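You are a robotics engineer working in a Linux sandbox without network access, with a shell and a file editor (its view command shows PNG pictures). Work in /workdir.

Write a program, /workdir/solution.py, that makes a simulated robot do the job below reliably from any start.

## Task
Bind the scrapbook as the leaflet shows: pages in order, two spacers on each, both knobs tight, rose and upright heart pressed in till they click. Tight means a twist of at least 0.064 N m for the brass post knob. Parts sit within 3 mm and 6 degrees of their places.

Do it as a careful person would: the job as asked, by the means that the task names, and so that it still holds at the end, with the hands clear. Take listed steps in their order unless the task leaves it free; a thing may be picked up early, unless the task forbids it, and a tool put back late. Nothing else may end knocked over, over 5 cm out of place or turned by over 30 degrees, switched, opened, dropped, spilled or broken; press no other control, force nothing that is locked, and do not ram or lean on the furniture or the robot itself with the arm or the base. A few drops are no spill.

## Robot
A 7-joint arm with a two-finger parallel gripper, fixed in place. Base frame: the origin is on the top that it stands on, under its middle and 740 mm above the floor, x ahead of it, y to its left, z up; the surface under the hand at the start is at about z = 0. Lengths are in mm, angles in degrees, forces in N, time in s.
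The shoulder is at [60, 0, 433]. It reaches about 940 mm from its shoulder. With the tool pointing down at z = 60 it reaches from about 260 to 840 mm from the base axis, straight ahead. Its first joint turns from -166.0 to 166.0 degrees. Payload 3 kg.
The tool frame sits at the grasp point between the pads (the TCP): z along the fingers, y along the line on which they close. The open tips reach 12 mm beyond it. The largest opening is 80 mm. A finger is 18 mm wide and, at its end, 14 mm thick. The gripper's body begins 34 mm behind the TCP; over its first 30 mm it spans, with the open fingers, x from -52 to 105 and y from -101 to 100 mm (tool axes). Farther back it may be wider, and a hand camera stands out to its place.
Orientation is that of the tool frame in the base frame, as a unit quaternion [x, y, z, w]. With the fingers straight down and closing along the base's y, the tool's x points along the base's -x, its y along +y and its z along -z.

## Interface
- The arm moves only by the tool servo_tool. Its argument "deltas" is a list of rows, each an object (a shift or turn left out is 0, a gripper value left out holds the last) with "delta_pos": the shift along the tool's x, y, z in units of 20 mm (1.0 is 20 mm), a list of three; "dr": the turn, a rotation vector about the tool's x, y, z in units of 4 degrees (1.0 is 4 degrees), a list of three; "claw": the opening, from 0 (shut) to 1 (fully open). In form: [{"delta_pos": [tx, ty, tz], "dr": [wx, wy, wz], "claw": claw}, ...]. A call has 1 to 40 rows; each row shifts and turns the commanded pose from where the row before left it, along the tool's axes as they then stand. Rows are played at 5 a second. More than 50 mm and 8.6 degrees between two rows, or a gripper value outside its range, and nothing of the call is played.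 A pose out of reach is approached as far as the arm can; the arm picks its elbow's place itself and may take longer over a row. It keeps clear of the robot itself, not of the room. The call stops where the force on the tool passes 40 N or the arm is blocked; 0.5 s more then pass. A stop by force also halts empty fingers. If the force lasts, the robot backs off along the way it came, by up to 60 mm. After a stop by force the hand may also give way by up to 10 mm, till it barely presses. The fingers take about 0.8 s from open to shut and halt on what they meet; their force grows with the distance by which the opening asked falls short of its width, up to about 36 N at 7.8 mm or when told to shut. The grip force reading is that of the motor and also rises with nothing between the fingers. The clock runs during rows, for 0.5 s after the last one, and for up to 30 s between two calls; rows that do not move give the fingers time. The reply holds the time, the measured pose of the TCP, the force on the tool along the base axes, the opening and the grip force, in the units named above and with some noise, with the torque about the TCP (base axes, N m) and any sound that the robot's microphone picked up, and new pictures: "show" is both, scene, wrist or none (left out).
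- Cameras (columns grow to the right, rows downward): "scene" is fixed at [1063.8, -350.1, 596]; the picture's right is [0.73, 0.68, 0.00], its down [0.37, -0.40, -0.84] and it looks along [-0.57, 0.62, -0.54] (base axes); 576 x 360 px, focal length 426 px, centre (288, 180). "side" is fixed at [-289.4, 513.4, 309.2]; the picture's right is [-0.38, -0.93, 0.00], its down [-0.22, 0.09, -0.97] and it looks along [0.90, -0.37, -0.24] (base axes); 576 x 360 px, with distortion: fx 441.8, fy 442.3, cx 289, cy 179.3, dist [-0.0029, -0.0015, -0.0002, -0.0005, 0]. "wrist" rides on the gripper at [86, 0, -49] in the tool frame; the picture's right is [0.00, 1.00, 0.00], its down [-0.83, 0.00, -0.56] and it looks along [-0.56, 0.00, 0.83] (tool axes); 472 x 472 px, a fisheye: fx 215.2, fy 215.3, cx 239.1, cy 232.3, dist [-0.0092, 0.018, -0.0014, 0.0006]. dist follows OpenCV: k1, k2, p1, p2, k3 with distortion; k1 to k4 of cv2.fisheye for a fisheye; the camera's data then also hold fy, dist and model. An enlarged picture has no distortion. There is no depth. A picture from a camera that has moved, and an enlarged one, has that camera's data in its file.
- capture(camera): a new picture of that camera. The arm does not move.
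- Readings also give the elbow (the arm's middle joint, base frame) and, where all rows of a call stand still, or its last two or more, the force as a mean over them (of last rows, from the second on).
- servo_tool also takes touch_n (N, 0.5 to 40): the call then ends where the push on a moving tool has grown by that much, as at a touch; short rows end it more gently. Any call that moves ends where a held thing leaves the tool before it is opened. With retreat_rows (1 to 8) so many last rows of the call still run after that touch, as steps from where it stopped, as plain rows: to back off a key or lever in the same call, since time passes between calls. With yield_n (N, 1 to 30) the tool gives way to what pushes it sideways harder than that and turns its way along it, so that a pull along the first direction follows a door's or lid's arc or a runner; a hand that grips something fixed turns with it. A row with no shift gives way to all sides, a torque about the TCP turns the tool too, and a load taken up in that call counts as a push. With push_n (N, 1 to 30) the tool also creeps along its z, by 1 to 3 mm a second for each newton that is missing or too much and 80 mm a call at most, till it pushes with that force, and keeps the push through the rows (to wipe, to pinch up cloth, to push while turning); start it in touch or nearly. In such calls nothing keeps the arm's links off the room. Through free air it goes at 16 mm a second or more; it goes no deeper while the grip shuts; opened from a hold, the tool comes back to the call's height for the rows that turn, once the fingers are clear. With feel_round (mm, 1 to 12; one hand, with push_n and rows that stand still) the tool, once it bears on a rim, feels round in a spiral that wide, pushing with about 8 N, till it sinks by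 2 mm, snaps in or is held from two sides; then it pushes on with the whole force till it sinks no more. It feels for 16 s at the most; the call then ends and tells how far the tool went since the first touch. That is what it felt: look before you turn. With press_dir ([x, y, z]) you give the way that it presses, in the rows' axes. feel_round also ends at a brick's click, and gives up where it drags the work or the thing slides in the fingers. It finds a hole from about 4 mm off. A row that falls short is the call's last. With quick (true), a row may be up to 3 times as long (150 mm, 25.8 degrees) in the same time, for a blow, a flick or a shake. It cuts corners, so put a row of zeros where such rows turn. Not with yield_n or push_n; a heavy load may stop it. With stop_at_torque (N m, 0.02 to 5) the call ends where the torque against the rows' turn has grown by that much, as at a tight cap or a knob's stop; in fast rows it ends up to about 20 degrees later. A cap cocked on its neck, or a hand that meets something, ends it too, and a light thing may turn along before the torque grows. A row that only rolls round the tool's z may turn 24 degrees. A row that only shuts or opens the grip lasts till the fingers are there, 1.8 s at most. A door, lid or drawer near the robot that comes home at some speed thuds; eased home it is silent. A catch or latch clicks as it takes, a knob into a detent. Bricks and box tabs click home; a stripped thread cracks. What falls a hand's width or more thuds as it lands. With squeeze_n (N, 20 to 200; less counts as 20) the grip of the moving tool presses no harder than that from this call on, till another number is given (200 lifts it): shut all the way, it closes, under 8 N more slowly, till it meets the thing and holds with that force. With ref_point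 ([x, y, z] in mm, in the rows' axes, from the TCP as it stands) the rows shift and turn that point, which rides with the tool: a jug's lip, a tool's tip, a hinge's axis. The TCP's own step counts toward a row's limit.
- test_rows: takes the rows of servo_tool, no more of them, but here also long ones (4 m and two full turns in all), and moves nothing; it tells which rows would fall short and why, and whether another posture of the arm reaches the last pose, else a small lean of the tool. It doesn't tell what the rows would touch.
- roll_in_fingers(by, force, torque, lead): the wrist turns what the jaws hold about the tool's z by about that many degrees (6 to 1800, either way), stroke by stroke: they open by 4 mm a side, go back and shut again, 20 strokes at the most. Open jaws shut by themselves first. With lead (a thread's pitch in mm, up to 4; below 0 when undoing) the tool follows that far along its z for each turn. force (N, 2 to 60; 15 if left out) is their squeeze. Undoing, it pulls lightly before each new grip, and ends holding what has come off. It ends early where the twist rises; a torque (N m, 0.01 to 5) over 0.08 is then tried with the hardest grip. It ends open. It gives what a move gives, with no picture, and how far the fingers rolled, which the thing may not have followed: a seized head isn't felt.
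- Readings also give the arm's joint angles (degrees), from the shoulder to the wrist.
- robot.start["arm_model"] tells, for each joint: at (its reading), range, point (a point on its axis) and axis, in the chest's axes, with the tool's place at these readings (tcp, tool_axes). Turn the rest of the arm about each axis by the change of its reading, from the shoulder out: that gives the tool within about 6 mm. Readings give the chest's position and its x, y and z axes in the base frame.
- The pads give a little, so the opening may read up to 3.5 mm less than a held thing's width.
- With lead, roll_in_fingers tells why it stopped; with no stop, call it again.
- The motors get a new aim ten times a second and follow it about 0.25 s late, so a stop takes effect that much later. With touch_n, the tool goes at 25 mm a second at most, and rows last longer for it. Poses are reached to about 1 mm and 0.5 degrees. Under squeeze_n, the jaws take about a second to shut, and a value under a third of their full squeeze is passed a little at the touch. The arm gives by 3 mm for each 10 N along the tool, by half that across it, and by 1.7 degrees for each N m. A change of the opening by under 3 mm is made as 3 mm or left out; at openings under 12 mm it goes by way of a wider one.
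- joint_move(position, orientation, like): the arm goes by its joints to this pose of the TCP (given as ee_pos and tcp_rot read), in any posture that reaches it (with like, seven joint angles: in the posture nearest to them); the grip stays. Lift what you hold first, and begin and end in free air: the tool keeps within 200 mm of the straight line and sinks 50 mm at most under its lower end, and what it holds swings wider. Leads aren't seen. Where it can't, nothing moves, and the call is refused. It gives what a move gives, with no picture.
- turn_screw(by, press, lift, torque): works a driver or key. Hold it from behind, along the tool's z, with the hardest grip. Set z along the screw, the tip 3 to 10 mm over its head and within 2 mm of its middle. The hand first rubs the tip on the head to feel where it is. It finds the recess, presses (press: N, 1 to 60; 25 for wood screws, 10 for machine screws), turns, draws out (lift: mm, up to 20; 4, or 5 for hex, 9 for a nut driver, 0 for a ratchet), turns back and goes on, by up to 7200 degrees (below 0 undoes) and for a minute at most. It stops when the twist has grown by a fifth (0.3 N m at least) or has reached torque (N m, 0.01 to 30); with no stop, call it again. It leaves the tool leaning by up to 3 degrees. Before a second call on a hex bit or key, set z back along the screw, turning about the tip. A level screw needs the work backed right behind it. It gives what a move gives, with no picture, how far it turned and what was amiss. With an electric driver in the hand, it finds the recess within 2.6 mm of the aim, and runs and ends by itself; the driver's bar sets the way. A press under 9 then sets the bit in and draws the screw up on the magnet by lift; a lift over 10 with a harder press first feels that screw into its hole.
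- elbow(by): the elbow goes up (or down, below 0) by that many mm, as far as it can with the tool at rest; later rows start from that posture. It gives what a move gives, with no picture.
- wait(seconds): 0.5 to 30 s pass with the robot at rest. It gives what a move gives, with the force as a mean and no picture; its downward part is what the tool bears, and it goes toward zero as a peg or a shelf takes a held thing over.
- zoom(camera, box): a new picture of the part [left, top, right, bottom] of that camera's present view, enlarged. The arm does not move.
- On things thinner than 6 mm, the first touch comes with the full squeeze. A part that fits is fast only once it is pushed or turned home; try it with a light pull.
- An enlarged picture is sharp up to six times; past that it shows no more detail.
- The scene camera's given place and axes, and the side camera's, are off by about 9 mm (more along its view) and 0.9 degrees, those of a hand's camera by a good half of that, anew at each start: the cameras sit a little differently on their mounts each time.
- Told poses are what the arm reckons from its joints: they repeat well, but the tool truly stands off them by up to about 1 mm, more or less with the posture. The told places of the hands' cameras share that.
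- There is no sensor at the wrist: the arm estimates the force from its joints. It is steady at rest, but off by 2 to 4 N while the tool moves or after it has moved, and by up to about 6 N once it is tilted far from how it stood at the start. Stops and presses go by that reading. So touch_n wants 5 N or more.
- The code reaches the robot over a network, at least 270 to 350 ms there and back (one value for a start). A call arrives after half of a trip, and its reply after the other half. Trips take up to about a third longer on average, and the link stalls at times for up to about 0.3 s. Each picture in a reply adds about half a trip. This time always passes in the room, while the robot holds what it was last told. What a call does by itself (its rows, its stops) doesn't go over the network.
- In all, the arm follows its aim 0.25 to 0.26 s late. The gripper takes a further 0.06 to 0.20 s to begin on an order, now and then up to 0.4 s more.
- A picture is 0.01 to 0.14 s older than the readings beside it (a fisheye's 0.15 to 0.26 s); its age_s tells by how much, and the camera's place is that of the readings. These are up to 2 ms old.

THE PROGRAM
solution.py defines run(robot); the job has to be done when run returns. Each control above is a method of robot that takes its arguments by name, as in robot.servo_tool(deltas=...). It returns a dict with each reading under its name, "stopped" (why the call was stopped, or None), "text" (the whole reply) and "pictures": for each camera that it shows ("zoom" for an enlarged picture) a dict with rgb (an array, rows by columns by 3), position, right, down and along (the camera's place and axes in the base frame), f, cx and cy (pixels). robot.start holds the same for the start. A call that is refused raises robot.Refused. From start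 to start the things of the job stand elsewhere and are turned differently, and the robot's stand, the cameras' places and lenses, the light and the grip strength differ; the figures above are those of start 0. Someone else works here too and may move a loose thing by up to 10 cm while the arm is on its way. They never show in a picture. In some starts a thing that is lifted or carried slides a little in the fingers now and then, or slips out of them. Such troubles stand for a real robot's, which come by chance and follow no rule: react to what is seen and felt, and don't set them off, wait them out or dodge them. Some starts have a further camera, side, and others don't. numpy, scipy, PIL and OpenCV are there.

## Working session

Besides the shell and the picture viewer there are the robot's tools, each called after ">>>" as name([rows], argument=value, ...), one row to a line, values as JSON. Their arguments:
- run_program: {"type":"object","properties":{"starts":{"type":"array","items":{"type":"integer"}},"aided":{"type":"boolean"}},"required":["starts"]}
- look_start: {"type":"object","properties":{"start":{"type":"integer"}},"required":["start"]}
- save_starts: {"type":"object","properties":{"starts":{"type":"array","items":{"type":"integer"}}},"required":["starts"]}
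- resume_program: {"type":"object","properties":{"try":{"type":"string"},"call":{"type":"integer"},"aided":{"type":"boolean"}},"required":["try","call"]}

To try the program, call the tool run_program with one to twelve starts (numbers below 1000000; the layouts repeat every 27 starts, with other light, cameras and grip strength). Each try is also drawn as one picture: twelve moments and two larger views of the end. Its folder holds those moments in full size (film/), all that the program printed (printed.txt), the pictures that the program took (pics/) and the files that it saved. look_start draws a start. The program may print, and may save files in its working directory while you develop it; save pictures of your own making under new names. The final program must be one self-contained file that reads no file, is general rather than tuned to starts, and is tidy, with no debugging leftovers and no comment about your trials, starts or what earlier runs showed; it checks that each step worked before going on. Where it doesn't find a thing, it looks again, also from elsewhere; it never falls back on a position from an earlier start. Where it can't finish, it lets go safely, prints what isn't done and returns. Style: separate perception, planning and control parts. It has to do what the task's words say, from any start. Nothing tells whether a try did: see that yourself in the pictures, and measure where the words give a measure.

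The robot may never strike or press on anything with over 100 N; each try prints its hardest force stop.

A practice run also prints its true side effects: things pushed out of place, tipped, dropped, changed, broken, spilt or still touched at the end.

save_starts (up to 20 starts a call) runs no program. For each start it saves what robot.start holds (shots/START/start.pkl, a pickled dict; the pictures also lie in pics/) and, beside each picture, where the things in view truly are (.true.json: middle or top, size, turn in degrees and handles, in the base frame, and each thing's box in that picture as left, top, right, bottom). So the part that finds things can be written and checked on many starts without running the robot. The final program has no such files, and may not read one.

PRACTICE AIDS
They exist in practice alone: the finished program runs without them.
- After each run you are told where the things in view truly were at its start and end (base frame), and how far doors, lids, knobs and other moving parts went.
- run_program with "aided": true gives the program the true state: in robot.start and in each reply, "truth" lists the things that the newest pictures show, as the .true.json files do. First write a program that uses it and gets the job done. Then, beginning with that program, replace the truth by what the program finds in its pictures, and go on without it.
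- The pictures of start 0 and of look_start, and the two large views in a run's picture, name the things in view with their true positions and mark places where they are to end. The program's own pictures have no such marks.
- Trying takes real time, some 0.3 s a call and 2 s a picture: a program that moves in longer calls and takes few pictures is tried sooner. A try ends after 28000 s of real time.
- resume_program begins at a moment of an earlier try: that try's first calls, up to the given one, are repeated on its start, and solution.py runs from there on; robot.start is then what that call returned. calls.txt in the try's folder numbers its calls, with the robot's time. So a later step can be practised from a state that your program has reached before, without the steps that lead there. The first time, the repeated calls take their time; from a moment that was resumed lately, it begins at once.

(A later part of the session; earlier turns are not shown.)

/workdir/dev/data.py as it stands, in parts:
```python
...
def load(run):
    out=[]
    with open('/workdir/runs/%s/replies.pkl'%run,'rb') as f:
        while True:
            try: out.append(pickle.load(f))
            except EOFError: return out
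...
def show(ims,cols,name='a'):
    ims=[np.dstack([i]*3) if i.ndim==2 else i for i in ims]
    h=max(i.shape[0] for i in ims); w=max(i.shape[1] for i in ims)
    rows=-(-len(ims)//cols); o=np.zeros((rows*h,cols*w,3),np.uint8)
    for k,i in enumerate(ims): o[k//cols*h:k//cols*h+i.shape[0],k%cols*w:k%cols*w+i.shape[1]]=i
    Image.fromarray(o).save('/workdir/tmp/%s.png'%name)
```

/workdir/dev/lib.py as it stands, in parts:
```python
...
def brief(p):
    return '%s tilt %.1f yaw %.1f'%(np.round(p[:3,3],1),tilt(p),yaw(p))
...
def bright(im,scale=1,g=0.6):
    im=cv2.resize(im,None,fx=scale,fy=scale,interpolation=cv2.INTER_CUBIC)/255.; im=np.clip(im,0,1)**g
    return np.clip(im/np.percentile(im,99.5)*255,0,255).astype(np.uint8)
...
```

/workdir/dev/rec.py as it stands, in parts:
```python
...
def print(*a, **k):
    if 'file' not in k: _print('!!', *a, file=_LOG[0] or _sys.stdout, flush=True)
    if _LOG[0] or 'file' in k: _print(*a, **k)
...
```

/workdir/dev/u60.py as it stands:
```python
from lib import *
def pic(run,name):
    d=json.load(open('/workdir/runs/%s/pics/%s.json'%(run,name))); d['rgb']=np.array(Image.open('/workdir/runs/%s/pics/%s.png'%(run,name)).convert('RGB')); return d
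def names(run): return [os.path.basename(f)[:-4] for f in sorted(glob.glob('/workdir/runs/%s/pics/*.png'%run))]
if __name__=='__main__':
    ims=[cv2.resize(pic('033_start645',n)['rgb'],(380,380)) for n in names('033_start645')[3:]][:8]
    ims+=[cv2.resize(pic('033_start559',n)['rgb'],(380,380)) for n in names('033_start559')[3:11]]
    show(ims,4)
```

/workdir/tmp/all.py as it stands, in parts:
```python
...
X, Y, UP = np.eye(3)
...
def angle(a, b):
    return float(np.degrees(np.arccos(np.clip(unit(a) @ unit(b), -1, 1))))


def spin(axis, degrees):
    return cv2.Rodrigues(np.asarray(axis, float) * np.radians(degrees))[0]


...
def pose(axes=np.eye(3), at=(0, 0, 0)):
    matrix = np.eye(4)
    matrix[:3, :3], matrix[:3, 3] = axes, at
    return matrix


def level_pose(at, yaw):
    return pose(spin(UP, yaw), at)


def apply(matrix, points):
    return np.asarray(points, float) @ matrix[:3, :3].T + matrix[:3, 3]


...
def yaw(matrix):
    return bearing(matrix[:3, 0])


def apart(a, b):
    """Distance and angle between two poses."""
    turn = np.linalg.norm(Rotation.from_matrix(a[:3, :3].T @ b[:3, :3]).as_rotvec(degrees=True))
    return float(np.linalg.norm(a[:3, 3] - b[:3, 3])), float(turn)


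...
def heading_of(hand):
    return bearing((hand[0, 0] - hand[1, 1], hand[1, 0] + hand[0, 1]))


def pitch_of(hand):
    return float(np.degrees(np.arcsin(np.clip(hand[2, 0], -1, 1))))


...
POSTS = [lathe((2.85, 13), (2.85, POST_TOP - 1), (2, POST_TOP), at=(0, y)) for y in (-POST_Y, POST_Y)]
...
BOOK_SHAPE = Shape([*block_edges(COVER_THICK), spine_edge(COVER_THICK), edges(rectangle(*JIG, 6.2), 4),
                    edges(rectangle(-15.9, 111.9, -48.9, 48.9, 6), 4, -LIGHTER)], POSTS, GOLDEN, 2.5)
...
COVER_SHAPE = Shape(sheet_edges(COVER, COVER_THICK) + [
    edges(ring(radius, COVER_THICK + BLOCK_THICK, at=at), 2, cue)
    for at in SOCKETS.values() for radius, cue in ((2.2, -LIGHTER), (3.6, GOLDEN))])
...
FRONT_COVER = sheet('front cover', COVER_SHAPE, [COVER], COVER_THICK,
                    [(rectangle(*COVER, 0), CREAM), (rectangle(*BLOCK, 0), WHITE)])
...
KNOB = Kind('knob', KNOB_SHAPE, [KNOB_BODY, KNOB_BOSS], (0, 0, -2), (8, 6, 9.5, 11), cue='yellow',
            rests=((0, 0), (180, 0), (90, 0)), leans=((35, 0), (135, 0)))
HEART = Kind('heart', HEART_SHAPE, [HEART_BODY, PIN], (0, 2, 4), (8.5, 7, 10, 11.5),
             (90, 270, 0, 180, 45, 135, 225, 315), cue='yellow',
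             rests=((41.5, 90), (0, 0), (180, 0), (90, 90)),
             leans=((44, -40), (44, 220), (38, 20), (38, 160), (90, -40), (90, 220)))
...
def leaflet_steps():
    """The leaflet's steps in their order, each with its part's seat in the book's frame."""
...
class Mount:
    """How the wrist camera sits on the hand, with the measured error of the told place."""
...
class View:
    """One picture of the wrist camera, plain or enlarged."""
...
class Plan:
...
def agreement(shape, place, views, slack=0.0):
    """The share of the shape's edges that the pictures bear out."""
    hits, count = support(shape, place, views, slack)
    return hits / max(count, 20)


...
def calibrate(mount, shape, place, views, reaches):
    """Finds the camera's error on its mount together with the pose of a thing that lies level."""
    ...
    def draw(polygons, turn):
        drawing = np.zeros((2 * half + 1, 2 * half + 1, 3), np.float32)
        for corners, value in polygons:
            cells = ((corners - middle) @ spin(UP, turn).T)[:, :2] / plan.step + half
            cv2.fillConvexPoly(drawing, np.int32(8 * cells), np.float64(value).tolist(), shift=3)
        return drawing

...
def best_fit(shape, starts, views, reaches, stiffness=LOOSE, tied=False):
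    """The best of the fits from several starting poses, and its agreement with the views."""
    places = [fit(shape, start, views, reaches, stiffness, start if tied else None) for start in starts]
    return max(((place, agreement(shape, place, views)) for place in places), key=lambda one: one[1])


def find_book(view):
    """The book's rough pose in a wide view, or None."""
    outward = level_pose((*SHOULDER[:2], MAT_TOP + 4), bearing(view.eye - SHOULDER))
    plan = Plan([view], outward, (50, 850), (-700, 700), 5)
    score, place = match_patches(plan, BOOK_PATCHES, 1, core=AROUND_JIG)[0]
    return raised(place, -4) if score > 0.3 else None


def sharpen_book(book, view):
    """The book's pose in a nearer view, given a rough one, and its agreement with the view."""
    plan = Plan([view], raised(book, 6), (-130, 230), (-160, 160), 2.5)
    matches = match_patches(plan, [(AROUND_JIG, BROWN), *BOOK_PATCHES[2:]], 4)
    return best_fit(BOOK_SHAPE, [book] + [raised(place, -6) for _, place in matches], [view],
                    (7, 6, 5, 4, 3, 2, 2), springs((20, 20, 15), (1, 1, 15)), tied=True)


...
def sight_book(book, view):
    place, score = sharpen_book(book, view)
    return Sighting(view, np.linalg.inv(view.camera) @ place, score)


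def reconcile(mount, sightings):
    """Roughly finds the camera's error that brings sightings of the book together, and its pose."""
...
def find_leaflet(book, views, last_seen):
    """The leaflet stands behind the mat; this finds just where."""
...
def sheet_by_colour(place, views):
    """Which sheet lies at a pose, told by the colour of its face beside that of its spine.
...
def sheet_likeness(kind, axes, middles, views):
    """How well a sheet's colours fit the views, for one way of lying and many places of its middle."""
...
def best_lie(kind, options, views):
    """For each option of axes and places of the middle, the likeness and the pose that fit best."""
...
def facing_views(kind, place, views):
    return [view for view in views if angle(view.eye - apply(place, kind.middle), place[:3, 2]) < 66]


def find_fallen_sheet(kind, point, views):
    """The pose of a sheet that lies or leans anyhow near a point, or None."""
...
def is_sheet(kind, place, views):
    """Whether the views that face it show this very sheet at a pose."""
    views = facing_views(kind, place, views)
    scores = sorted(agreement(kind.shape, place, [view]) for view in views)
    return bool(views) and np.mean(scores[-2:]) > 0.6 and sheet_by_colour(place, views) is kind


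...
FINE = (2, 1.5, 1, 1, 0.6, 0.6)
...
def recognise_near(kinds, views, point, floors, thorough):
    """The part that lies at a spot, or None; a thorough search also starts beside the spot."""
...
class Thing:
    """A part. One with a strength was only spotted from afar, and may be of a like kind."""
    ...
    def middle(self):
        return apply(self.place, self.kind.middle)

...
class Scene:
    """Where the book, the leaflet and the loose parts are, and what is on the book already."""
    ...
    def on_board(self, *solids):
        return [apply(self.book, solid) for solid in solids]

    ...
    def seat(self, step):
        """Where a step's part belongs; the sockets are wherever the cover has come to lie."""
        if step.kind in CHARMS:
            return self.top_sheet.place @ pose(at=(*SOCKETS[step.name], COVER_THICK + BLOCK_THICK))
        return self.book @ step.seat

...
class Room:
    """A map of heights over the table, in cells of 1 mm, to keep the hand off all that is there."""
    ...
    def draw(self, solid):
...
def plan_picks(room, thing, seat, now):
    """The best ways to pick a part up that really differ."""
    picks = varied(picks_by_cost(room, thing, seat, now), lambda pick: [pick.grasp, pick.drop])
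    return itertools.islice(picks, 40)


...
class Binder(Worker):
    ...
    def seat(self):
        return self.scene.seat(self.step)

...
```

View /workdir/tmp/a.png

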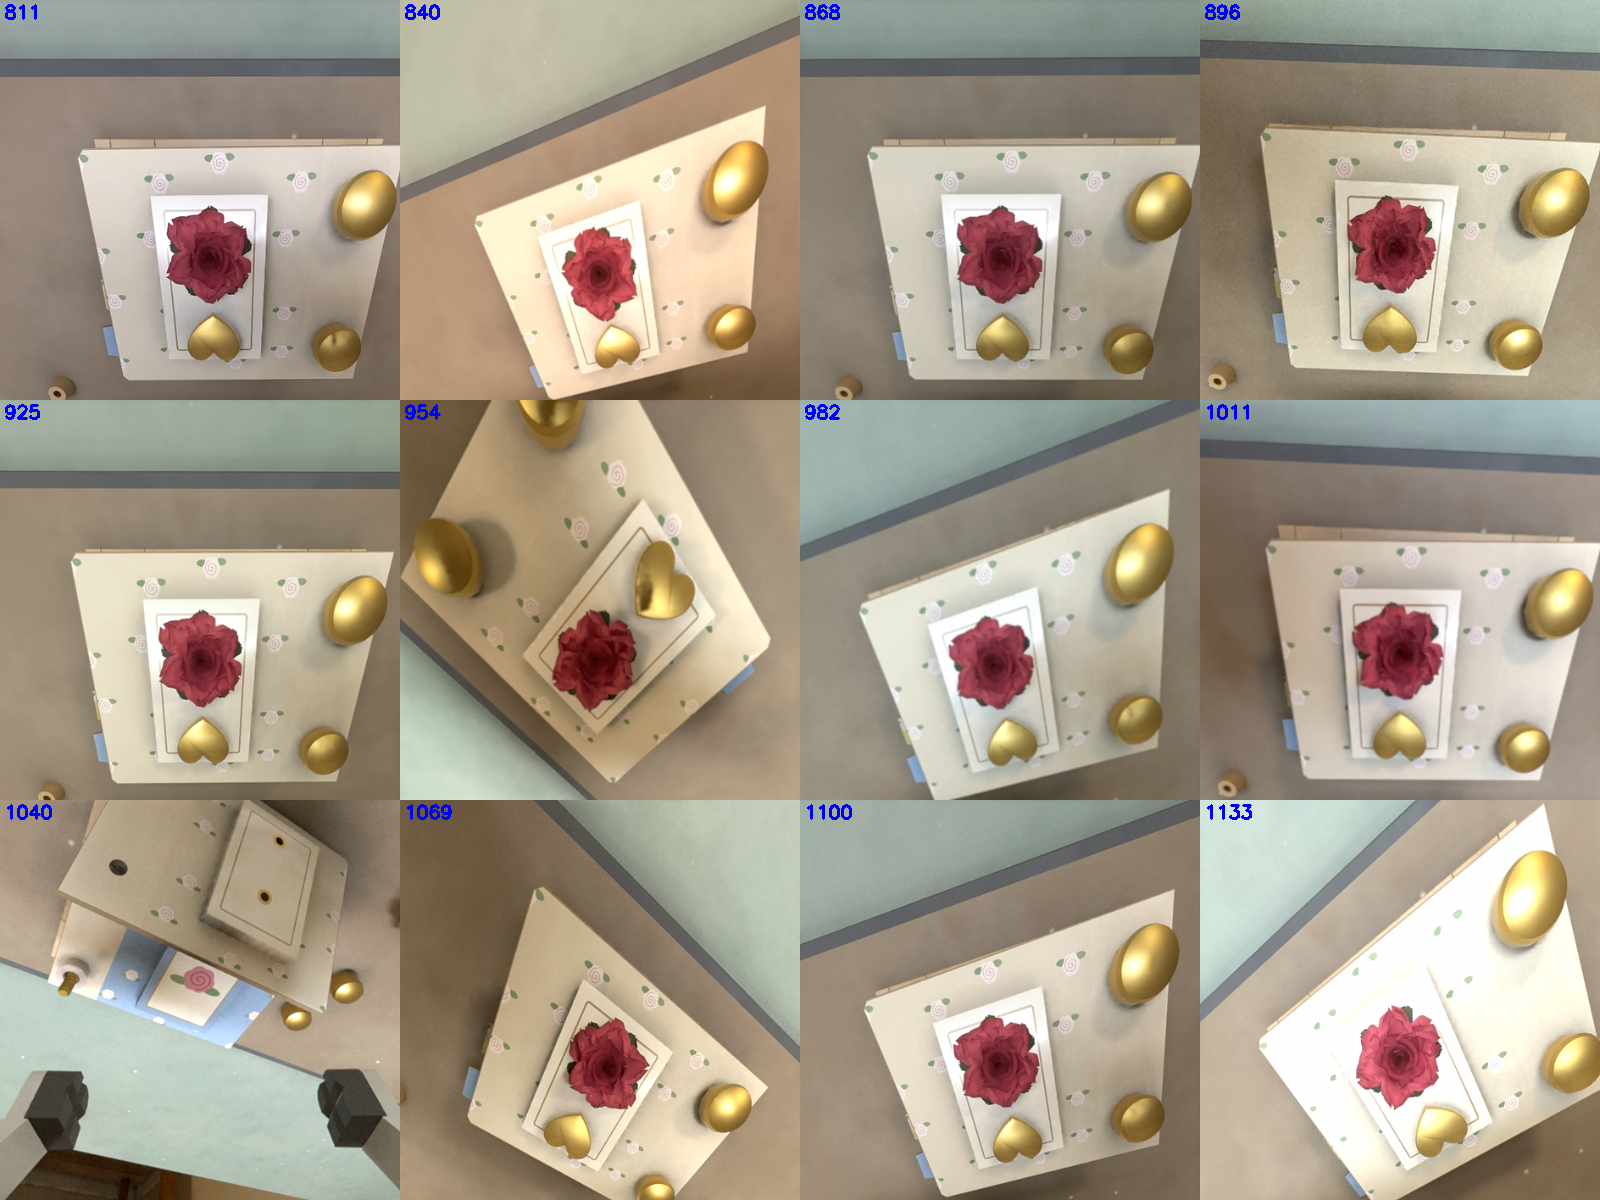

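View /workdir/runs/036_start1040/film.png

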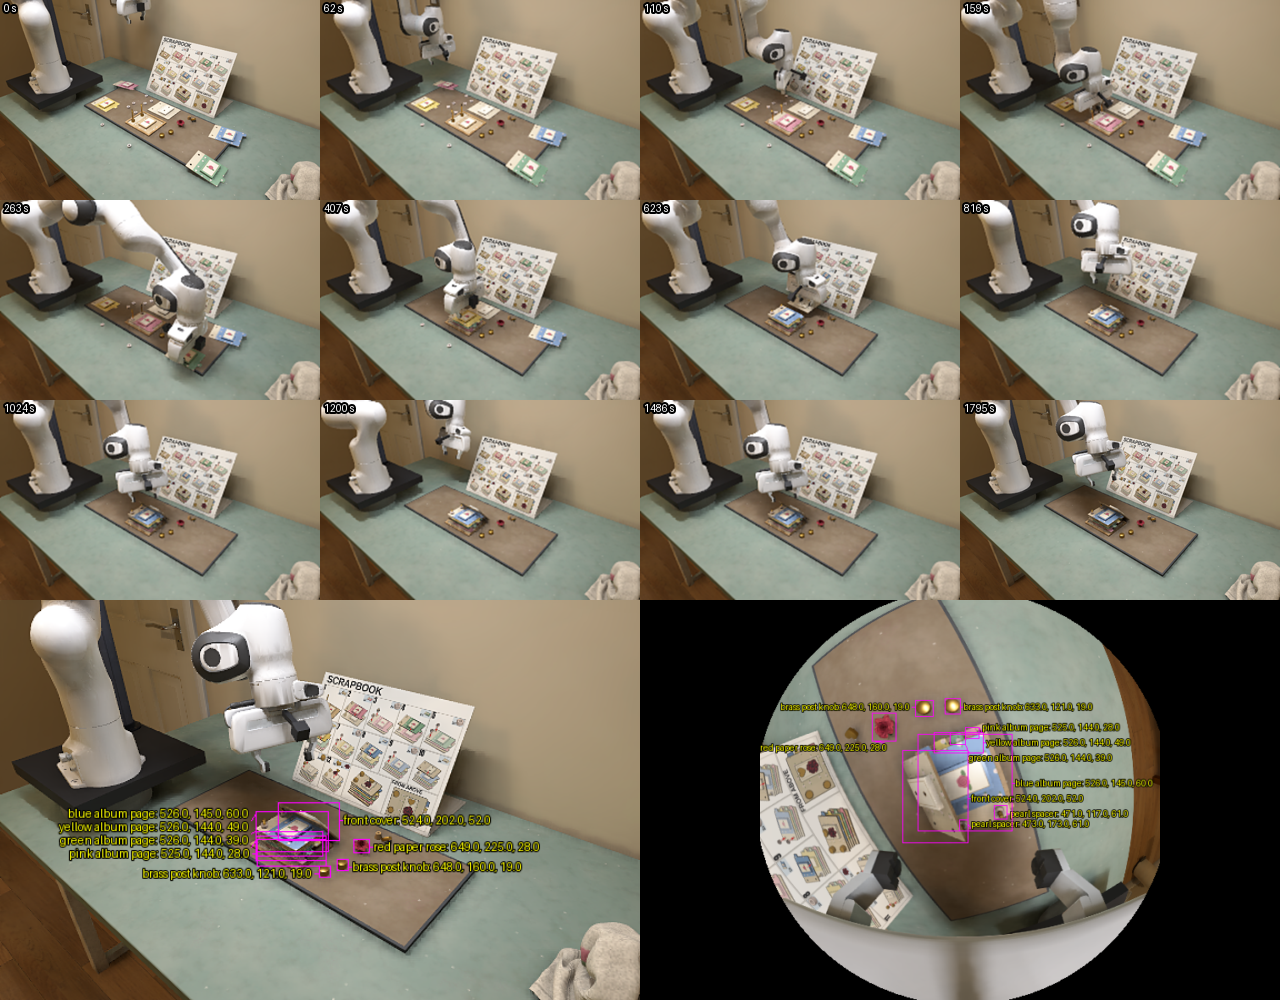

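```bash
cd /workdir/dev; cat > u70.py <<'EOF'
from u60 import *
def ordered(run): return sorted(names(run),key=lambda n:int(n.split('_')[0]))
def calibrated(run):
    N=[n for n in ordered(run) if not n.startswith('000')][:7]
    m=Mount(pic(run,'000_wrist')); V=[View(pic(run,n),m,80) for n in N]
    book,score=sharpen_book(find_book(V[0]),V[1]); sg=[]
    for v in V[2:]:
        sg.append(sight_book(book,v)); book=reconcile(m,sg)
    book=calibrate(m,BOOK_SHAPE,book,V[2:],(3,2,2,1.5,1.5,1,1,.7,.7))
    return m,level_pose(book[:3,3],yaw(book))
if __name__=='__main__':
    run='036_start1040'; m,book=calibrated(run); print(brief(book))
    pickle.dump((m,book),open('/workdir/tmp/c1040.pkl','wb'))
    T={int(l.split()[0]):float(l.split()[1]) for l in open('/workdir/runs/%s/calls.txt'%run)}
    N=[n for n in ordered(run) if 615<T.get(int(n.split('_')[0]),0)<800]
    for n in N:
        v=View(pic(run,n),m,80); print(n,T[int(n.split('_')[0])],np.round(v.eye),round(heading_of(v.hand)),round(pitch_of(v.hand)))
    show([bright(cv2.resize(pic(run,n)['rgb'],(320,320)),1,.8) for n in N[:20]],5)
EOF
python u70.py
```

```text
[471.9 144.8  10.9] tilt 0.0 yaw 0.1
457_zoom 618.9 [395. 149. 160.] -164 -1
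460_zoom 622.9 [554.   1. 150.] -164 0
463_zoom 625.5 [482. -19. 108.] -164 0
467_zoom 630.7 [511. -60. 108.] -129 0
472_zoom 641.6 [511. -60. 110.] -129 0
476_zoom 651.8 [431.  42. 148.] -120 -1
489_zoom 679.3 [434.  46. 161.] -120 -1
492_wrist 682.2 [534. 259. 188.] -90 0
495_zoom 684.4 [534. 182. 151.] -90 -1
499_zoom 699.4 [534. 185. 119.] -90 0
506_zoom 707.9 [535. 186. 113.] -90 0
513_wrist 714.8 [738. 140. 329.] -90 15
516_wrist 717.6 [374. 319. 267.] 135 -15
519_wrist 721.1 [328. 204. 329.] -90 15
522_zoom 732.5 [506. 194. 279.] 117 15
526_zoom 737.0 [481. 130. 279.] -163 15
529_zoom 741.1 [542.  96. 278.] -83 15
532_zoom 757.6 [586. 149. 278.] -3 15
535_wrist 760.2 [519. 147. 242.] -3 0
538_zoom 763.4 [593. 143. 206.] -3 0
541_zoom 765.6 [623. 143. 191.] -3 0
545_zoom 780.9 [495. 229. 191.] 112 0
548_zoom 783.5 [585. 120. 210.] -27 15
552_wrist 792.0 [759.  23. 269.] -90 15
555_wrist 797.5 [721. 204. 269.] -90 15
```

View /workdir/tmp/a.png

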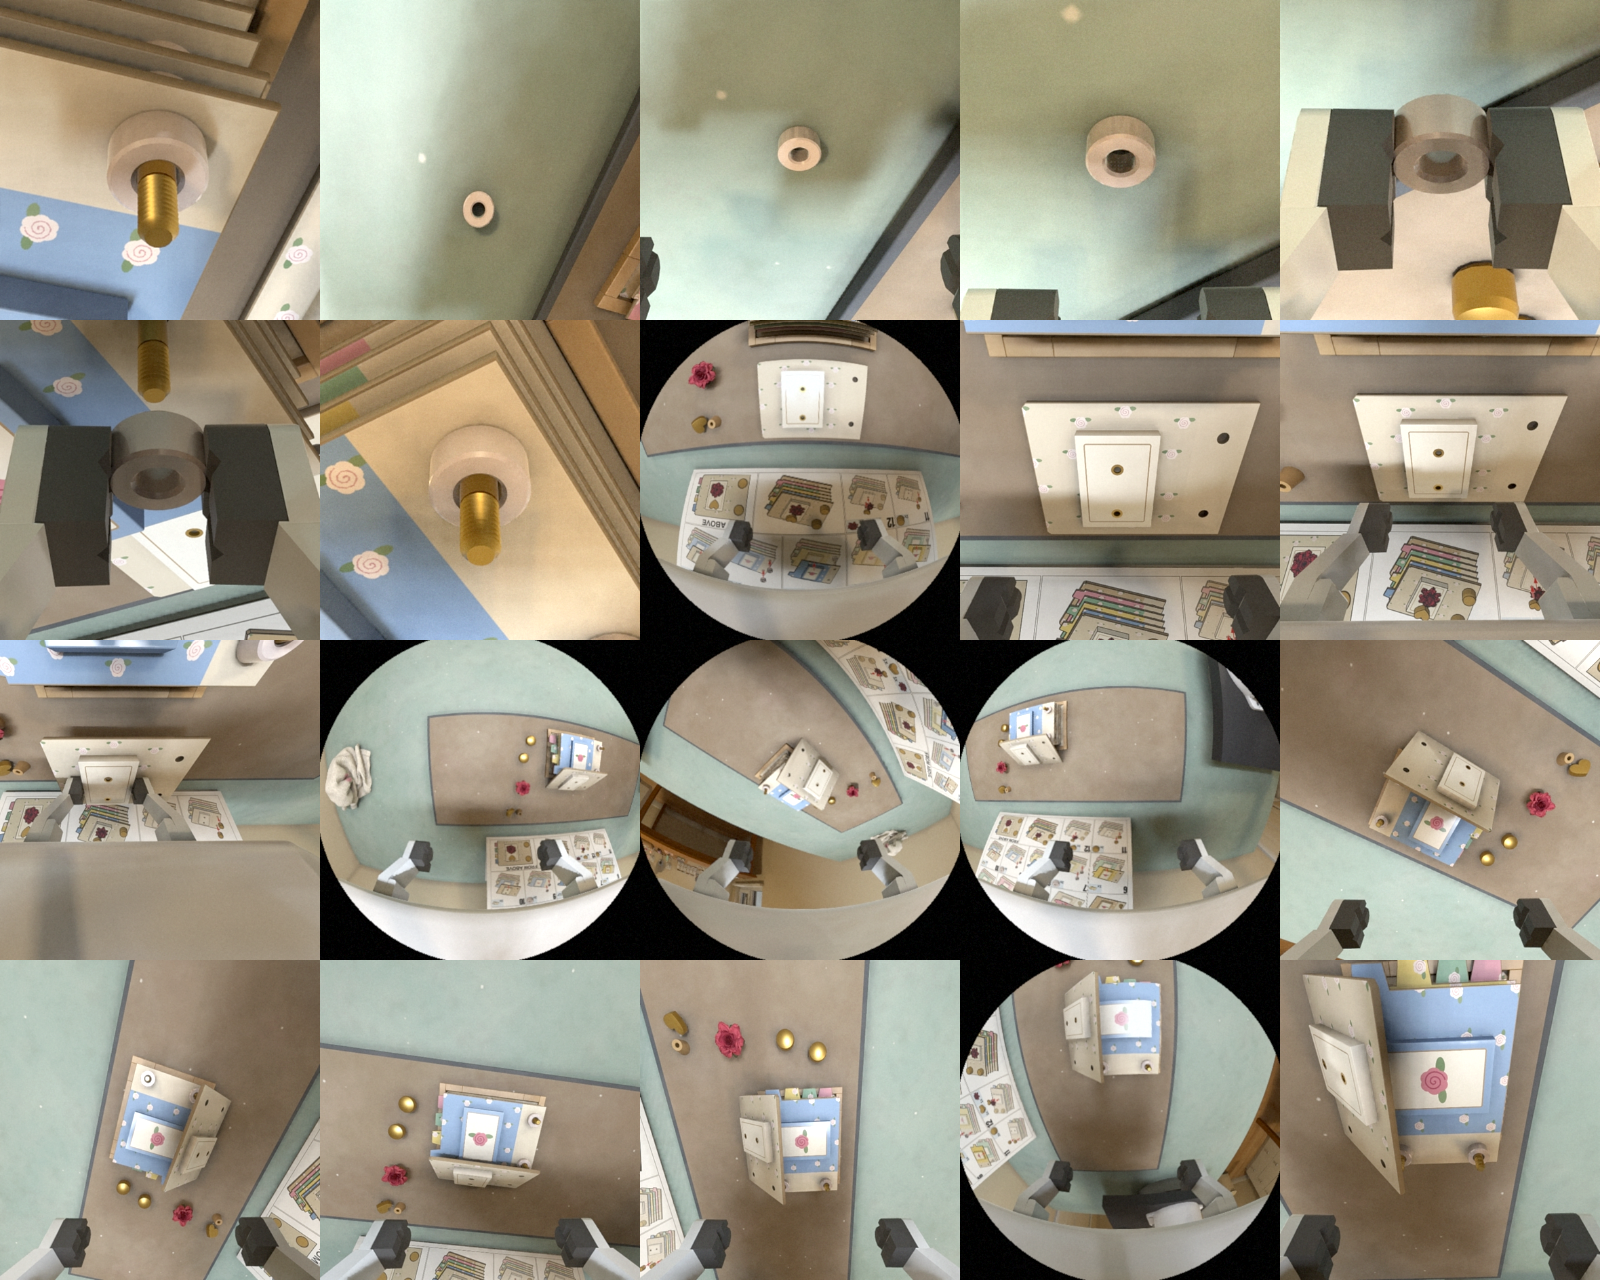

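```bash
cd /workdir/dev; cat > u71.py <<'EOF'
from u70 import *
run='036_start982'; m,book=calibrated(run); print(brief(book))
pickle.dump((m,book),open('/workdir/tmp/c982.pkl','wb'))
T={int(l.split()[0]):float(l.split()[1]) for l in open('/workdir/runs/%s/calls.txt'%run)}
N=[n for n in ordered(run) if 1080<T.get(int(n.split('_')[0]),0) and 'zoom' in n]
ims=[]
for n in N:
    v=View(pic(run,n),m,80); print(n,T[int(n.split('_')[0])],np.round(v.eye),round(heading_of(v.hand)),round(pitch_of(v.hand)))
    im=bright(cv2.resize(pic(run,n)['rgb'],(200,200)),1,.8); cv2.putText(im,n,(2,12),0,.4,(0,0,255)); ims.append(im)
show(ims[:64],8)
EOF
python u71.py | cut -c1-60 | paste - - - | head -30
```

```text
[522.4 195.3  11. ] tilt 0.0 yaw 0.1	588_zoom 1081.4 [691. 209. 169.] 164 0	591_zoom 1085.1 [618. 229. 127.] 164 0
595_zoom 1088.8 [779. 198. 118.] -11 0	601_zoom 1100.5 [780. 198. 113.] -11 0	605_zoom 1106.3 [596. 130. 153.] -30 0
621_zoom 1140.6 [453. 143. 181.] -163 1	627_zoom 1148.6 [505. 169. 209.] -163 0	630_zoom 1154.0 [688. 413. 150.] 122 0
633_zoom 1163.8 [614. 320. 155.] -133 0	659_zoom 1200.3 [586. 113. 208.] -90 0	662_zoom 1205.8 [692. 362. 150.] -90 -15
665_zoom 1218.2 [693. 299.  90.] -90 -15	681_zoom 1245.0 [587. 114. 208.] -89 0	684_zoom 1250.4 [690. 414. 156.] 30 0
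687_zoom 1262.7 [739. 325. 134.] -60 0	713_zoom 1297.3 [587. 113. 208.] -90 0	716_zoom 1311.8 [683. 408. 156.] 120 0
719_zoom 1315.2 [644. 318. 134.] -120 0	736_zoom 1342.3 [587. 113. 207.] -90 0	739_zoom 1352.8 [691. 413. 155.] 25 0
742_zoom 1357.0 [732. 321. 133.] -64 0	768_zoom 1390.5 [587. 114. 208.] -90 0	771_zoom 1402.7 [685. 408. 156.] 125 0
774_zoom 1408.9 [653. 315. 135.] -114 0	790_zoom 1434.6 [587. 113. 207.] -90 0	793_zoom 1446.7 [691. 354. 174.] -90 -15
796_zoom 1449.7 [691. 300.  89.] -90 -15	822_zoom 1494.0 [587. 114. 207.] -90 0	825_zoom 1501.5 [694. 353. 173.] -90 -15
828_zoom 1506.9 [694. 299.  91.] -90 -15	844_zoom 1533.0 [587. 113. 207.] -90 0	848_zoom 1538.3 [692. 411. 156.] 30 0
851_zoom 1543.1 [740. 323. 133.] -60 0	876_zoom 1581.2 [586. 114. 210.] -90 0	879_zoom 1584.0 [684. 407. 157.] 120 0
882_zoom 1590.6 [645. 317. 135.] -120 0	887_zoom 1604.9 [692. 451. 149.] 90 32	905_zoom 1635.6 [537. 262. 207.] 121 0
908_zoom 1638.4 [355. 261. 169.] 122 0	911_zoom 1642.4 [300. 311. 129.] 137 0	915_zoom 1649.0 [272. 297.  79.] 157 -25
924_zoom 1660.2 [271. 298.  75.] 157 -25	936_zoom 1678.8 [539. 264. 208.] 120 0	940_zoom 1681.8 [269. 279. 173.] 135 0
943_zoom 1690.0 [202. 315. 132.] 150 0	948_zoom 1698.5 [240. 374.  72.] 109 -31	954_zoom 1707.3 [240. 375.  71.] 109 -31
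966_zoom 1723.2 [655. 155. 208.] -30 0	969_zoom 1726.0 [389. 207. 172.] -75 0	972_zoom 1728.5 [408. 133. 131.] -75 0
976_zoom 1738.6 [456. 174. 120.] -30 0	985_zoom 1747.0 [457. 176. 114.] -30 0	998_zoom 1759.5 [656. 158. 208.] -31 0
1001_zoom 1764.3 [389. 230. 168.] -76 0	1004_zoom 1769.9 [408. 157. 127.] -76 0	1008_zoom 1774.9 [345. 255. 151.] 151 27
1014_zoom 1781.3 [344. 254. 146.] 150 28	1018_zoom 1786.3 [583. 124. 138.] -91 -13	1019_zoom 1789.0 [583. 124. 138.] -91 -13
1031_zoom 1805.1 [585. 213. 228.] -91 0	1034_zoom 1809.0 [584. 136. 187.] -91 0	
```

View /workdir/tmp/a.png

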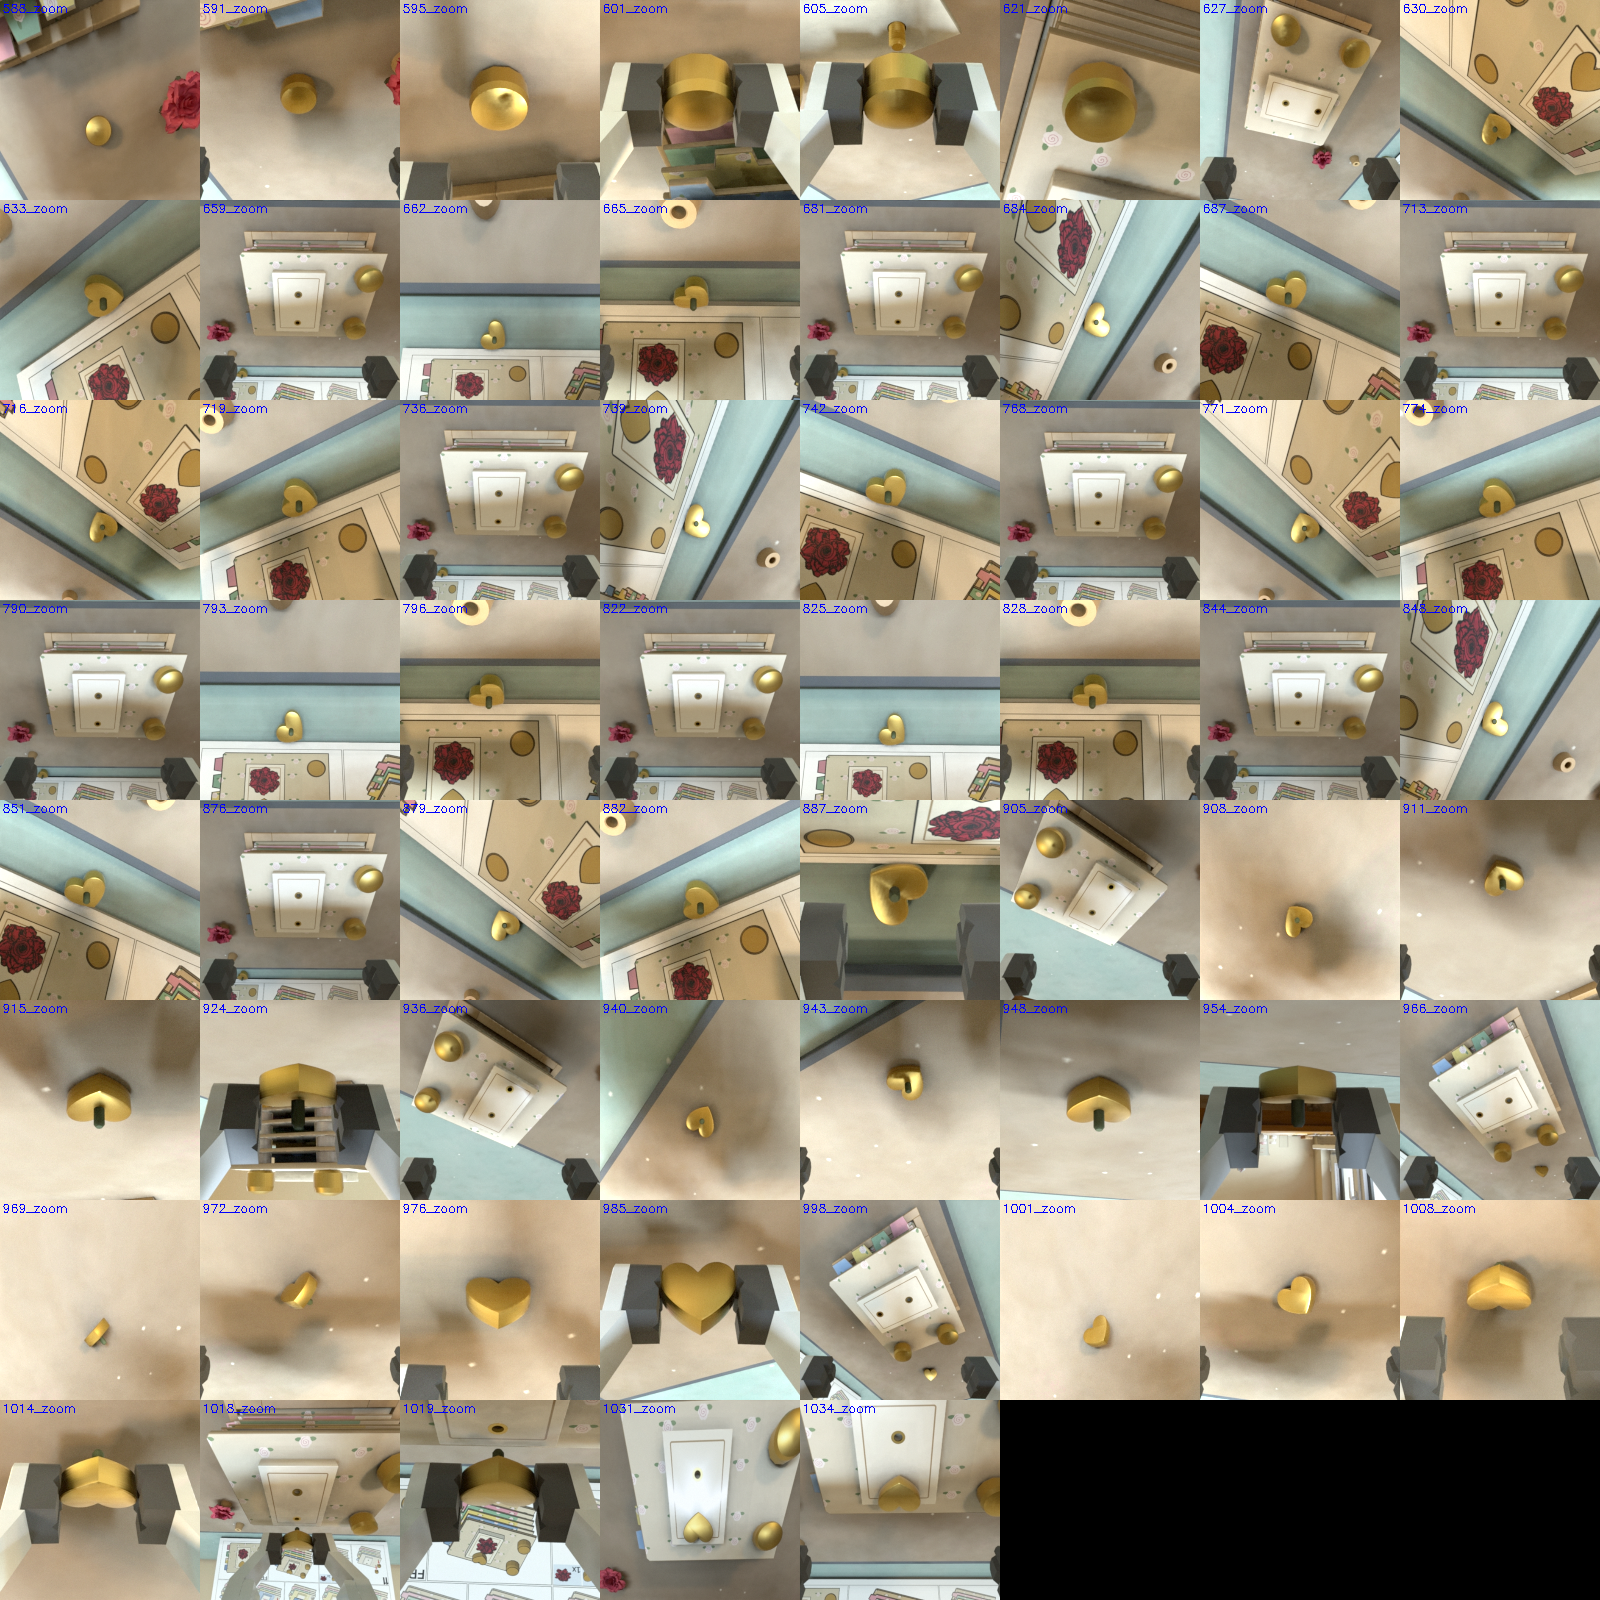

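```bash
cd /workdir/dev; cat > u72.py <<'EOF'
from u70 import *
import time
run='036_start982'; m,book=pickle.load(open('/workdir/tmp/c982.pkl','rb'))
V=lambda n: View(pic(run,n),m,80)
N=ordered(run)
S=Scene(book)
for st in leaflet_steps()[:15]: S.built.append(Thing(st.kind,S.seat(st)))
wide=[n for n in N if 'wrist' in n and 633<int(n.split('_')[0])<659]; print(wide)
S.leaflet=find_leaflet(book,[V(n) for n in wide[:3]],S.leaflet); print('leaflet',brief(S.leaflet))
pickle.dump(S.leaflet,open('/workdir/tmp/l982.pkl','wb'))
out=[]
for a,b in (('630','633'),('684','687'),('716','719'),('879','882')):
    views=[V(a+'_zoom'),V(b+'_zoom')]
    th=recognise_near([HEART,KNOB],views,np.array([690,398,5.]),[0.0],True)
    if th is None: print(a,'none'); continue
    out.append(th.place); room=Room(S); t=time.time()
    P=list(itertools.islice(plan_picks(room,th,S.seat(leaflet_steps()[15]),views[1].hand),6))
    print(a,th.kind.name,brief(th.place),len(P),[(round(p.cost,1),round(heading_of(p.grasp)),round(pitch_of(p.grasp))) for p in P],round(time.time()-t))
pickle.dump(out,open('/workdir/tmp/h982.pkl','wb'))
EOF
cat > u73.py <<'EOF'
from u70 import *
import time
run='036_start1040'; m,book=pickle.load(open('/workdir/tmp/c1040.pkl','rb'))
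V=lambda n: View(pic(run,n),m,80)
S=Scene(book)
for st in leaflet_steps()[:12]: S.built.append(Thing(st.kind,S.seat(st)))
S.leaflet=find_leaflet(book,[V(n+'_wrist') for n in ('513','516','519')],S.leaflet); print('leaflet',brief(S.leaflet))
views=[V(n+'_zoom') for n in ('522','526','529','532','545')]
starts=[]
for lean in (48,56,64):
  for dy in (-6,0,6):
   for dz in (-6,0,6):
    ax=spin(X,-lean); starts.append(pose(ax,np.array([524,202+dy,52+dz])-ax@(48,0,6)))
pl,s=best_fit(COVER_SHAPE,starts,[views[0],views[4],views[3]],(6,4,3,*FINE)); print(brief(pl),s,apply(pl,FRONT_COVER.middle))
print([(round(angle(v.eye-apply(pl,FRONT_COVER.middle),pl[:3,2])),round(agreement(COVER_SHAPE,pl,[v]),2),sheet_by_colour(pl,[v]).name) for v in views], is_sheet(FRONT_COVER,pl,views[:4]))
print('likeness',sheet_likeness(FRONT_COVER,pl[:3,:3],apply(pl,FRONT_COVER.middle)[None],views[:4]))
pickle.dump((pl,S.leaflet),open('/workdir/tmp/p1040.pkl','wb'))
th=Thing(FRONT_COVER,pl); t=time.time()
P=list(itertools.islice(plan_picks(Room(S),th,S.seat(leaflet_steps()[12]),views[0].hand),8))
print([(round(p.cost,1),round(heading_of(p.grasp)),round(pitch_of(p.grasp)),round(pitch_of(p.drop)),np.round(p.drop[:3,3]).tolist()) for p in P],time.time()-t)
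show([draw(v,COVER_SHAPE,pl,1) for v in views],3)
EOF
python u72.py > ../tmp/o72.txt 2>&1 & python u73.py; wait; cat ../tmp/o72.txt
```

```text
leaflet [516.5 367.3   0. ] tilt 0.1 yaw -0.5
[476.  198.4  48.4] tilt 51.7 yaw -1.1 0.7686180000822435 [536.12 203.47  53.01]
[(55, 0.81, 'front cover'), (70, 0.67, 'front cover'), (77, 0.7, 'front cover'), (66, 0.74, 'front cover'), (44, 0.76, 'front cover')] True
likeness [0.44]
[(np.float64(6.2), -91, 32, -20, [532.0, 141.0, 84.0]), (np.float64(7.3), -91, 21, -31, [532.0, 145.0, 85.0]), (np.float64(8.0), 89, -32, 20, [532.0, 141.0, 84.0]), (np.float64(8.3), 89, -21, 31, [532.0, 145.0, 85.0])] 0.9796714782714844
['637_wrist', '640_wrist', '643_wrist', '646_wrist', '649_wrist', '652_wrist', '656_wrist']
leaflet [570.2 418.2   0.1] tilt 0.2 yaw -0.1
630 none
684 none
716 none
879 none
```

```bash
cd /workdir/dev; cat > u74.py <<'EOF'
from u70 import *
import time
run='036_start1040'; m,book=pickle.load(open('/workdir/tmp/c1040.pkl','rb')); pl,leaf=pickle.load(open('/workdir/tmp/p1040.pkl','rb'))
V=lambda n: View(pic(run,n),m,80)
views=[V(n+'_zoom') for n in ('522','526','529','532')]
kind=FRONT_COVER; point=apply(book,(48,0,34))
S=Scene(book)
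for st in leaflet_steps()[:12]: S.built.append(Thing(st.kind,S.seat(st)))
def propped(kind,book,solids):
    stack=apply(np.linalg.inv(book),np.vstack(solids))
    for side,lean,turn in itertools.product(range(0,360,90),range(12,80,5),range(0,360,90)):
        outward=spin(UP,side)
        axes=outward@spin(Y,lean)@spin(UP,turn)
        normal=axes[:,2]; 
        z=-((kind.points-kind.middle)@axes[2]).min()
        # the underside touches the stack
        away=((stack@normal).max()+kind.middle[2]-z*normal[2])/np.sin(np.radians(lean))
        middles=np.array([outward@(away,(48*outward[0,1])+slide,z) for slide in range(-80,81,5)])
        yield book[:3,:3]@axes, apply(book,middles)
t=time.time()
solids=[s for th in S.built for s in th.solids]+S.on_board(*POSTS)
R=best_lie(kind,propped(kind,book,solids),views); print(time.time()-t)
for i,(s,p) in enumerate(R):
    d=(np.linalg.norm(apply(p,kind.middle)-apply(pl,kind.middle)),apart(p,pl)[1])
    if i<12 or d[0]<15 and d[1]<10: print(i,round(s,2),brief(p),np.round(d),round(agreement(kind.shape,p,facing_views(kind,p,views),2.5),2))
t=time.time(); p=find_fallen_sheet(kind,point,views); print('old',p if p is None else brief(p),time.time()-t)
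EOF
cat > u72.py <<'EOF'
from u70 import *
import time
run='036_start982'; m,book=pickle.load(open('/workdir/tmp/c982.pkl','rb'))
V=lambda n: View(pic(run,n),m,80)
S=Scene(book); S.leaflet=pickle.load(open('/workdir/tmp/l982.pkl','rb'))
for st in leaflet_steps()[:15]: S.built.append(Thing(st.kind,S.seat(st)))
out=[]
for a,b in (('630','633'),('684','687'),('716','719'),('879','882')):
    views=[V(a+'_zoom'),V(b+'_zoom')]
    pt=tri(views,[np.array(v.lens['rgb'].shape[1::-1])*f for v,f in zip(views,{'630':((.48,.64),(.52,.48)),'684':((.49,.6),(.43,.45)),'716':((.52,.63),(.5,.5)),'879':((.53,.63),(.5,.5))}[a])]); print(pt)
    th=recognise_near([HEART,KNOB],views,pt,[0.0],True)
    if th is None: print(a,'none'); continue
    out.append(th.place); room=Room(S); t=time.time()
    P=list(itertools.islice(plan_picks(room,th,S.seat(leaflet_steps()[15]),views[1].hand),6))
    print(a,th.kind.name,brief(th.place),len(P),[(round(p.cost,1),round(heading_of(p.grasp)),round(pitch_of(p.grasp))) for p in P],round(time.time()-t))
pickle.dump(out,open('/workdir/tmp/h982.pkl','wb'))
EOF
python u72.py > ../tmp/o72.txt 2>&1 & python u74.py; wait; cat ../tmp/o72.txt
```

```text
0.17116117477416992
0 0.46 [574.9 197.1  48.7] tilt 52.0 yaw -179.9 [ 21. 179.] 0.43
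1 0.45 [469.9 197.   48.7] tilt 52.0 yaw 0.1 [6. 1.] 0.51
2 0.36 [574.9 193.3  51.1] tilt 57.0 yaw -179.9 [ 22. 180.] 0.33
3 0.35 [479.9 193.2  51.1] tilt 57.0 yaw 0.1 [6. 5.] 0.39
4 0.31 [469.8 203.7  46. ] tilt 47.0 yaw 0.1 [9. 5.] 0.31
5 0.29 [534.8 217.4  22.7] tilt 52.0 yaw -89.9 [28. 89.] 0.33
6 0.29 [520.   78.6  23.4] tilt 57.0 yaw 90.1 [103. 132.] 0.31
7 0.28 [530.2 -34.6  16.5] tilt 22.0 yaw 90.1 [186. 112.] 0.08
8 0.28 [760.2 195.3  20.9] tilt 12.0 yaw -89.9 [237.  96.] 0.07
9 0.28 [574.8 203.9  46. ] tilt 47.0 yaw -179.9 [ 22. 179.] 0.28
10 0.28 [479.9 191.4  53.2] tilt 62.0 yaw 0.1 [ 7. 10.] 0.39
11 0.28 [504.9 158.2  98.3] tilt 52.0 yaw 90.1 [31. 91.] 0.32
old None 13.196747303009033
[694.23 411.24   2.83]
630 heart [693.8 410.    7.8] tilt 179.9 yaw 52.7 6 [(np.float64(57.8), -82, -14), (np.float64(57.8), -82, -14), (np.float64(57.8), -82, -14), (np.float64(5.2), -90, -16), (np.float64(10.2), 90, 32), (np.float64(10.2), 90, 32)] 6
[695.7  409.77   5.41]
684 heart [693.7 410.2   7.6] tilt 180.0 yaw 53.4 6 [(np.float64(5.9), -90, -12), (np.float64(5.9), -90, -12), (np.float64(5.9), -90, -12), (np.float64(9.6), -80, -16), (np.float64(9.6), -80, -16), (np.float64(9.6), -80, -16)] 3
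[694.41 411.89   2.75]
716 heart [693.6 409.9   7.7] tilt 179.9 yaw 53.1 6 [(np.float64(5.8), -90, -12), (np.float64(5.8), -90, -12), (np.float64(5.8), -90, -12), (np.float64(8.3), -100, -16), (np.float64(8.3), -100, -16), (np.float64(8.3), -100, -16)] 3
[695.29 410.64   1.54]
879 heart [693.9 409.5   7.7] tilt 179.9 yaw 54.2 6 [(np.float64(6.2), -90, -16), (np.float64(6.2), -90, -16), (np.float64(10.0), -80, -12), (np.float64(10.0), -80, -12), (np.float64(10.0), -80, -12), (np.float64(8.6), -100, -12)] 5
```

```bash
cd /workdir; awk '$2>1150 && $2<1640 {print $4}' runs/036_start982/calls.txt | uniq -c | awk '{printf "%s%s ", ($1>1?$1"x":""), substr($2,1,4)}' | fold -w 200; echo; awk '$2>1160 && $2<1240' runs/036_start982/calls.txt | paste - - - - | head -20
```

```text
serv zoom serv test serv capt test serv capt test serv capt test serv capt test serv capt test serv capt test serv capt test serv zoom test serv zoom test serv zoom serv test serv capt test serv capt 
test serv capt test serv capt test serv zoom test serv zoom test serv zoom serv test serv capt test serv capt test serv capt test serv capt test serv capt test serv capt test serv capt test serv zoom 
test serv zoom test serv zoom serv test serv capt test serv capt test serv capt test serv capt test serv zoom test serv zoom test serv zoom serv test serv capt test serv capt test serv capt test serv 
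capt test serv capt test serv capt test serv capt test serv zoom test serv zoom test serv zoom serv test serv capt test serv capt test serv capt test serv capt test serv zoom test serv zoom test serv 
zoom serv test serv capt test serv capt test serv capt test serv capt test serv capt test serv capt test serv capt test serv zoom test serv zoom test serv zoom 2xtest serv zoom 6xserv 2xtest 4xserv te
st serv capt test serv zoom test serv zoom test serv zoom 2xtest serv zoom 8xserv zoom 2xtest 4xserv test serv capt test serv zoom test serv zoom test serv zoom 2xtest 2xserv zoom 5xserv zoom 2xtest 4
xserv test serv capt test serv zoom test serv zoom test serv zoom 
632 1163.4 s servo_tool	633 1163.8 s test_rows	634 1166.7 s servo_tool	635 1167.0 s capture
636 1167.6 s test_rows	637 1169.6 s servo_tool	638 1170.0 s capture	639 1170.5 s test_rows
640 1173.1 s servo_tool	641 1173.5 s capture	642 1174.0 s test_rows	643 1176.6 s servo_tool
644 1176.9 s capture	645 1177.5 s test_rows	646 1179.8 s servo_tool	647 1180.1 s capture
648 1180.7 s test_rows	649 1183.3 s servo_tool	650 1183.6 s capture	651 1188.0 s test_rows
652 1191.3 s servo_tool	653 1191.6 s capture	654 1192.2 s test_rows	655 1194.0 s servo_tool
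656 1194.4 s zoom	657 1195.0 s test_rows	658 1200.0 s servo_tool	659 1200.3 s zoom
660 1200.9 s test_rows	661 1205.5 s servo_tool	662 1205.8 s zoom	663 1215.1 s servo_tool
664 1215.5 s test_rows	665 1218.2 s servo_tool	666 1218.6 s capture	667 1219.2 s test_rows
668 1224.5 s servo_tool	669 1224.8 s capture	670 1225.3 s test_rows	671 1230.7 s servo_tool
672 1231.0 s capture	673 1233.8 s test_rows	674 1236.7 s servo_tool	675 1237.1 s capture
676 1237.6 s test_rows	677 1239.5 s servo_tool	678 1239.8 s zoom	
```

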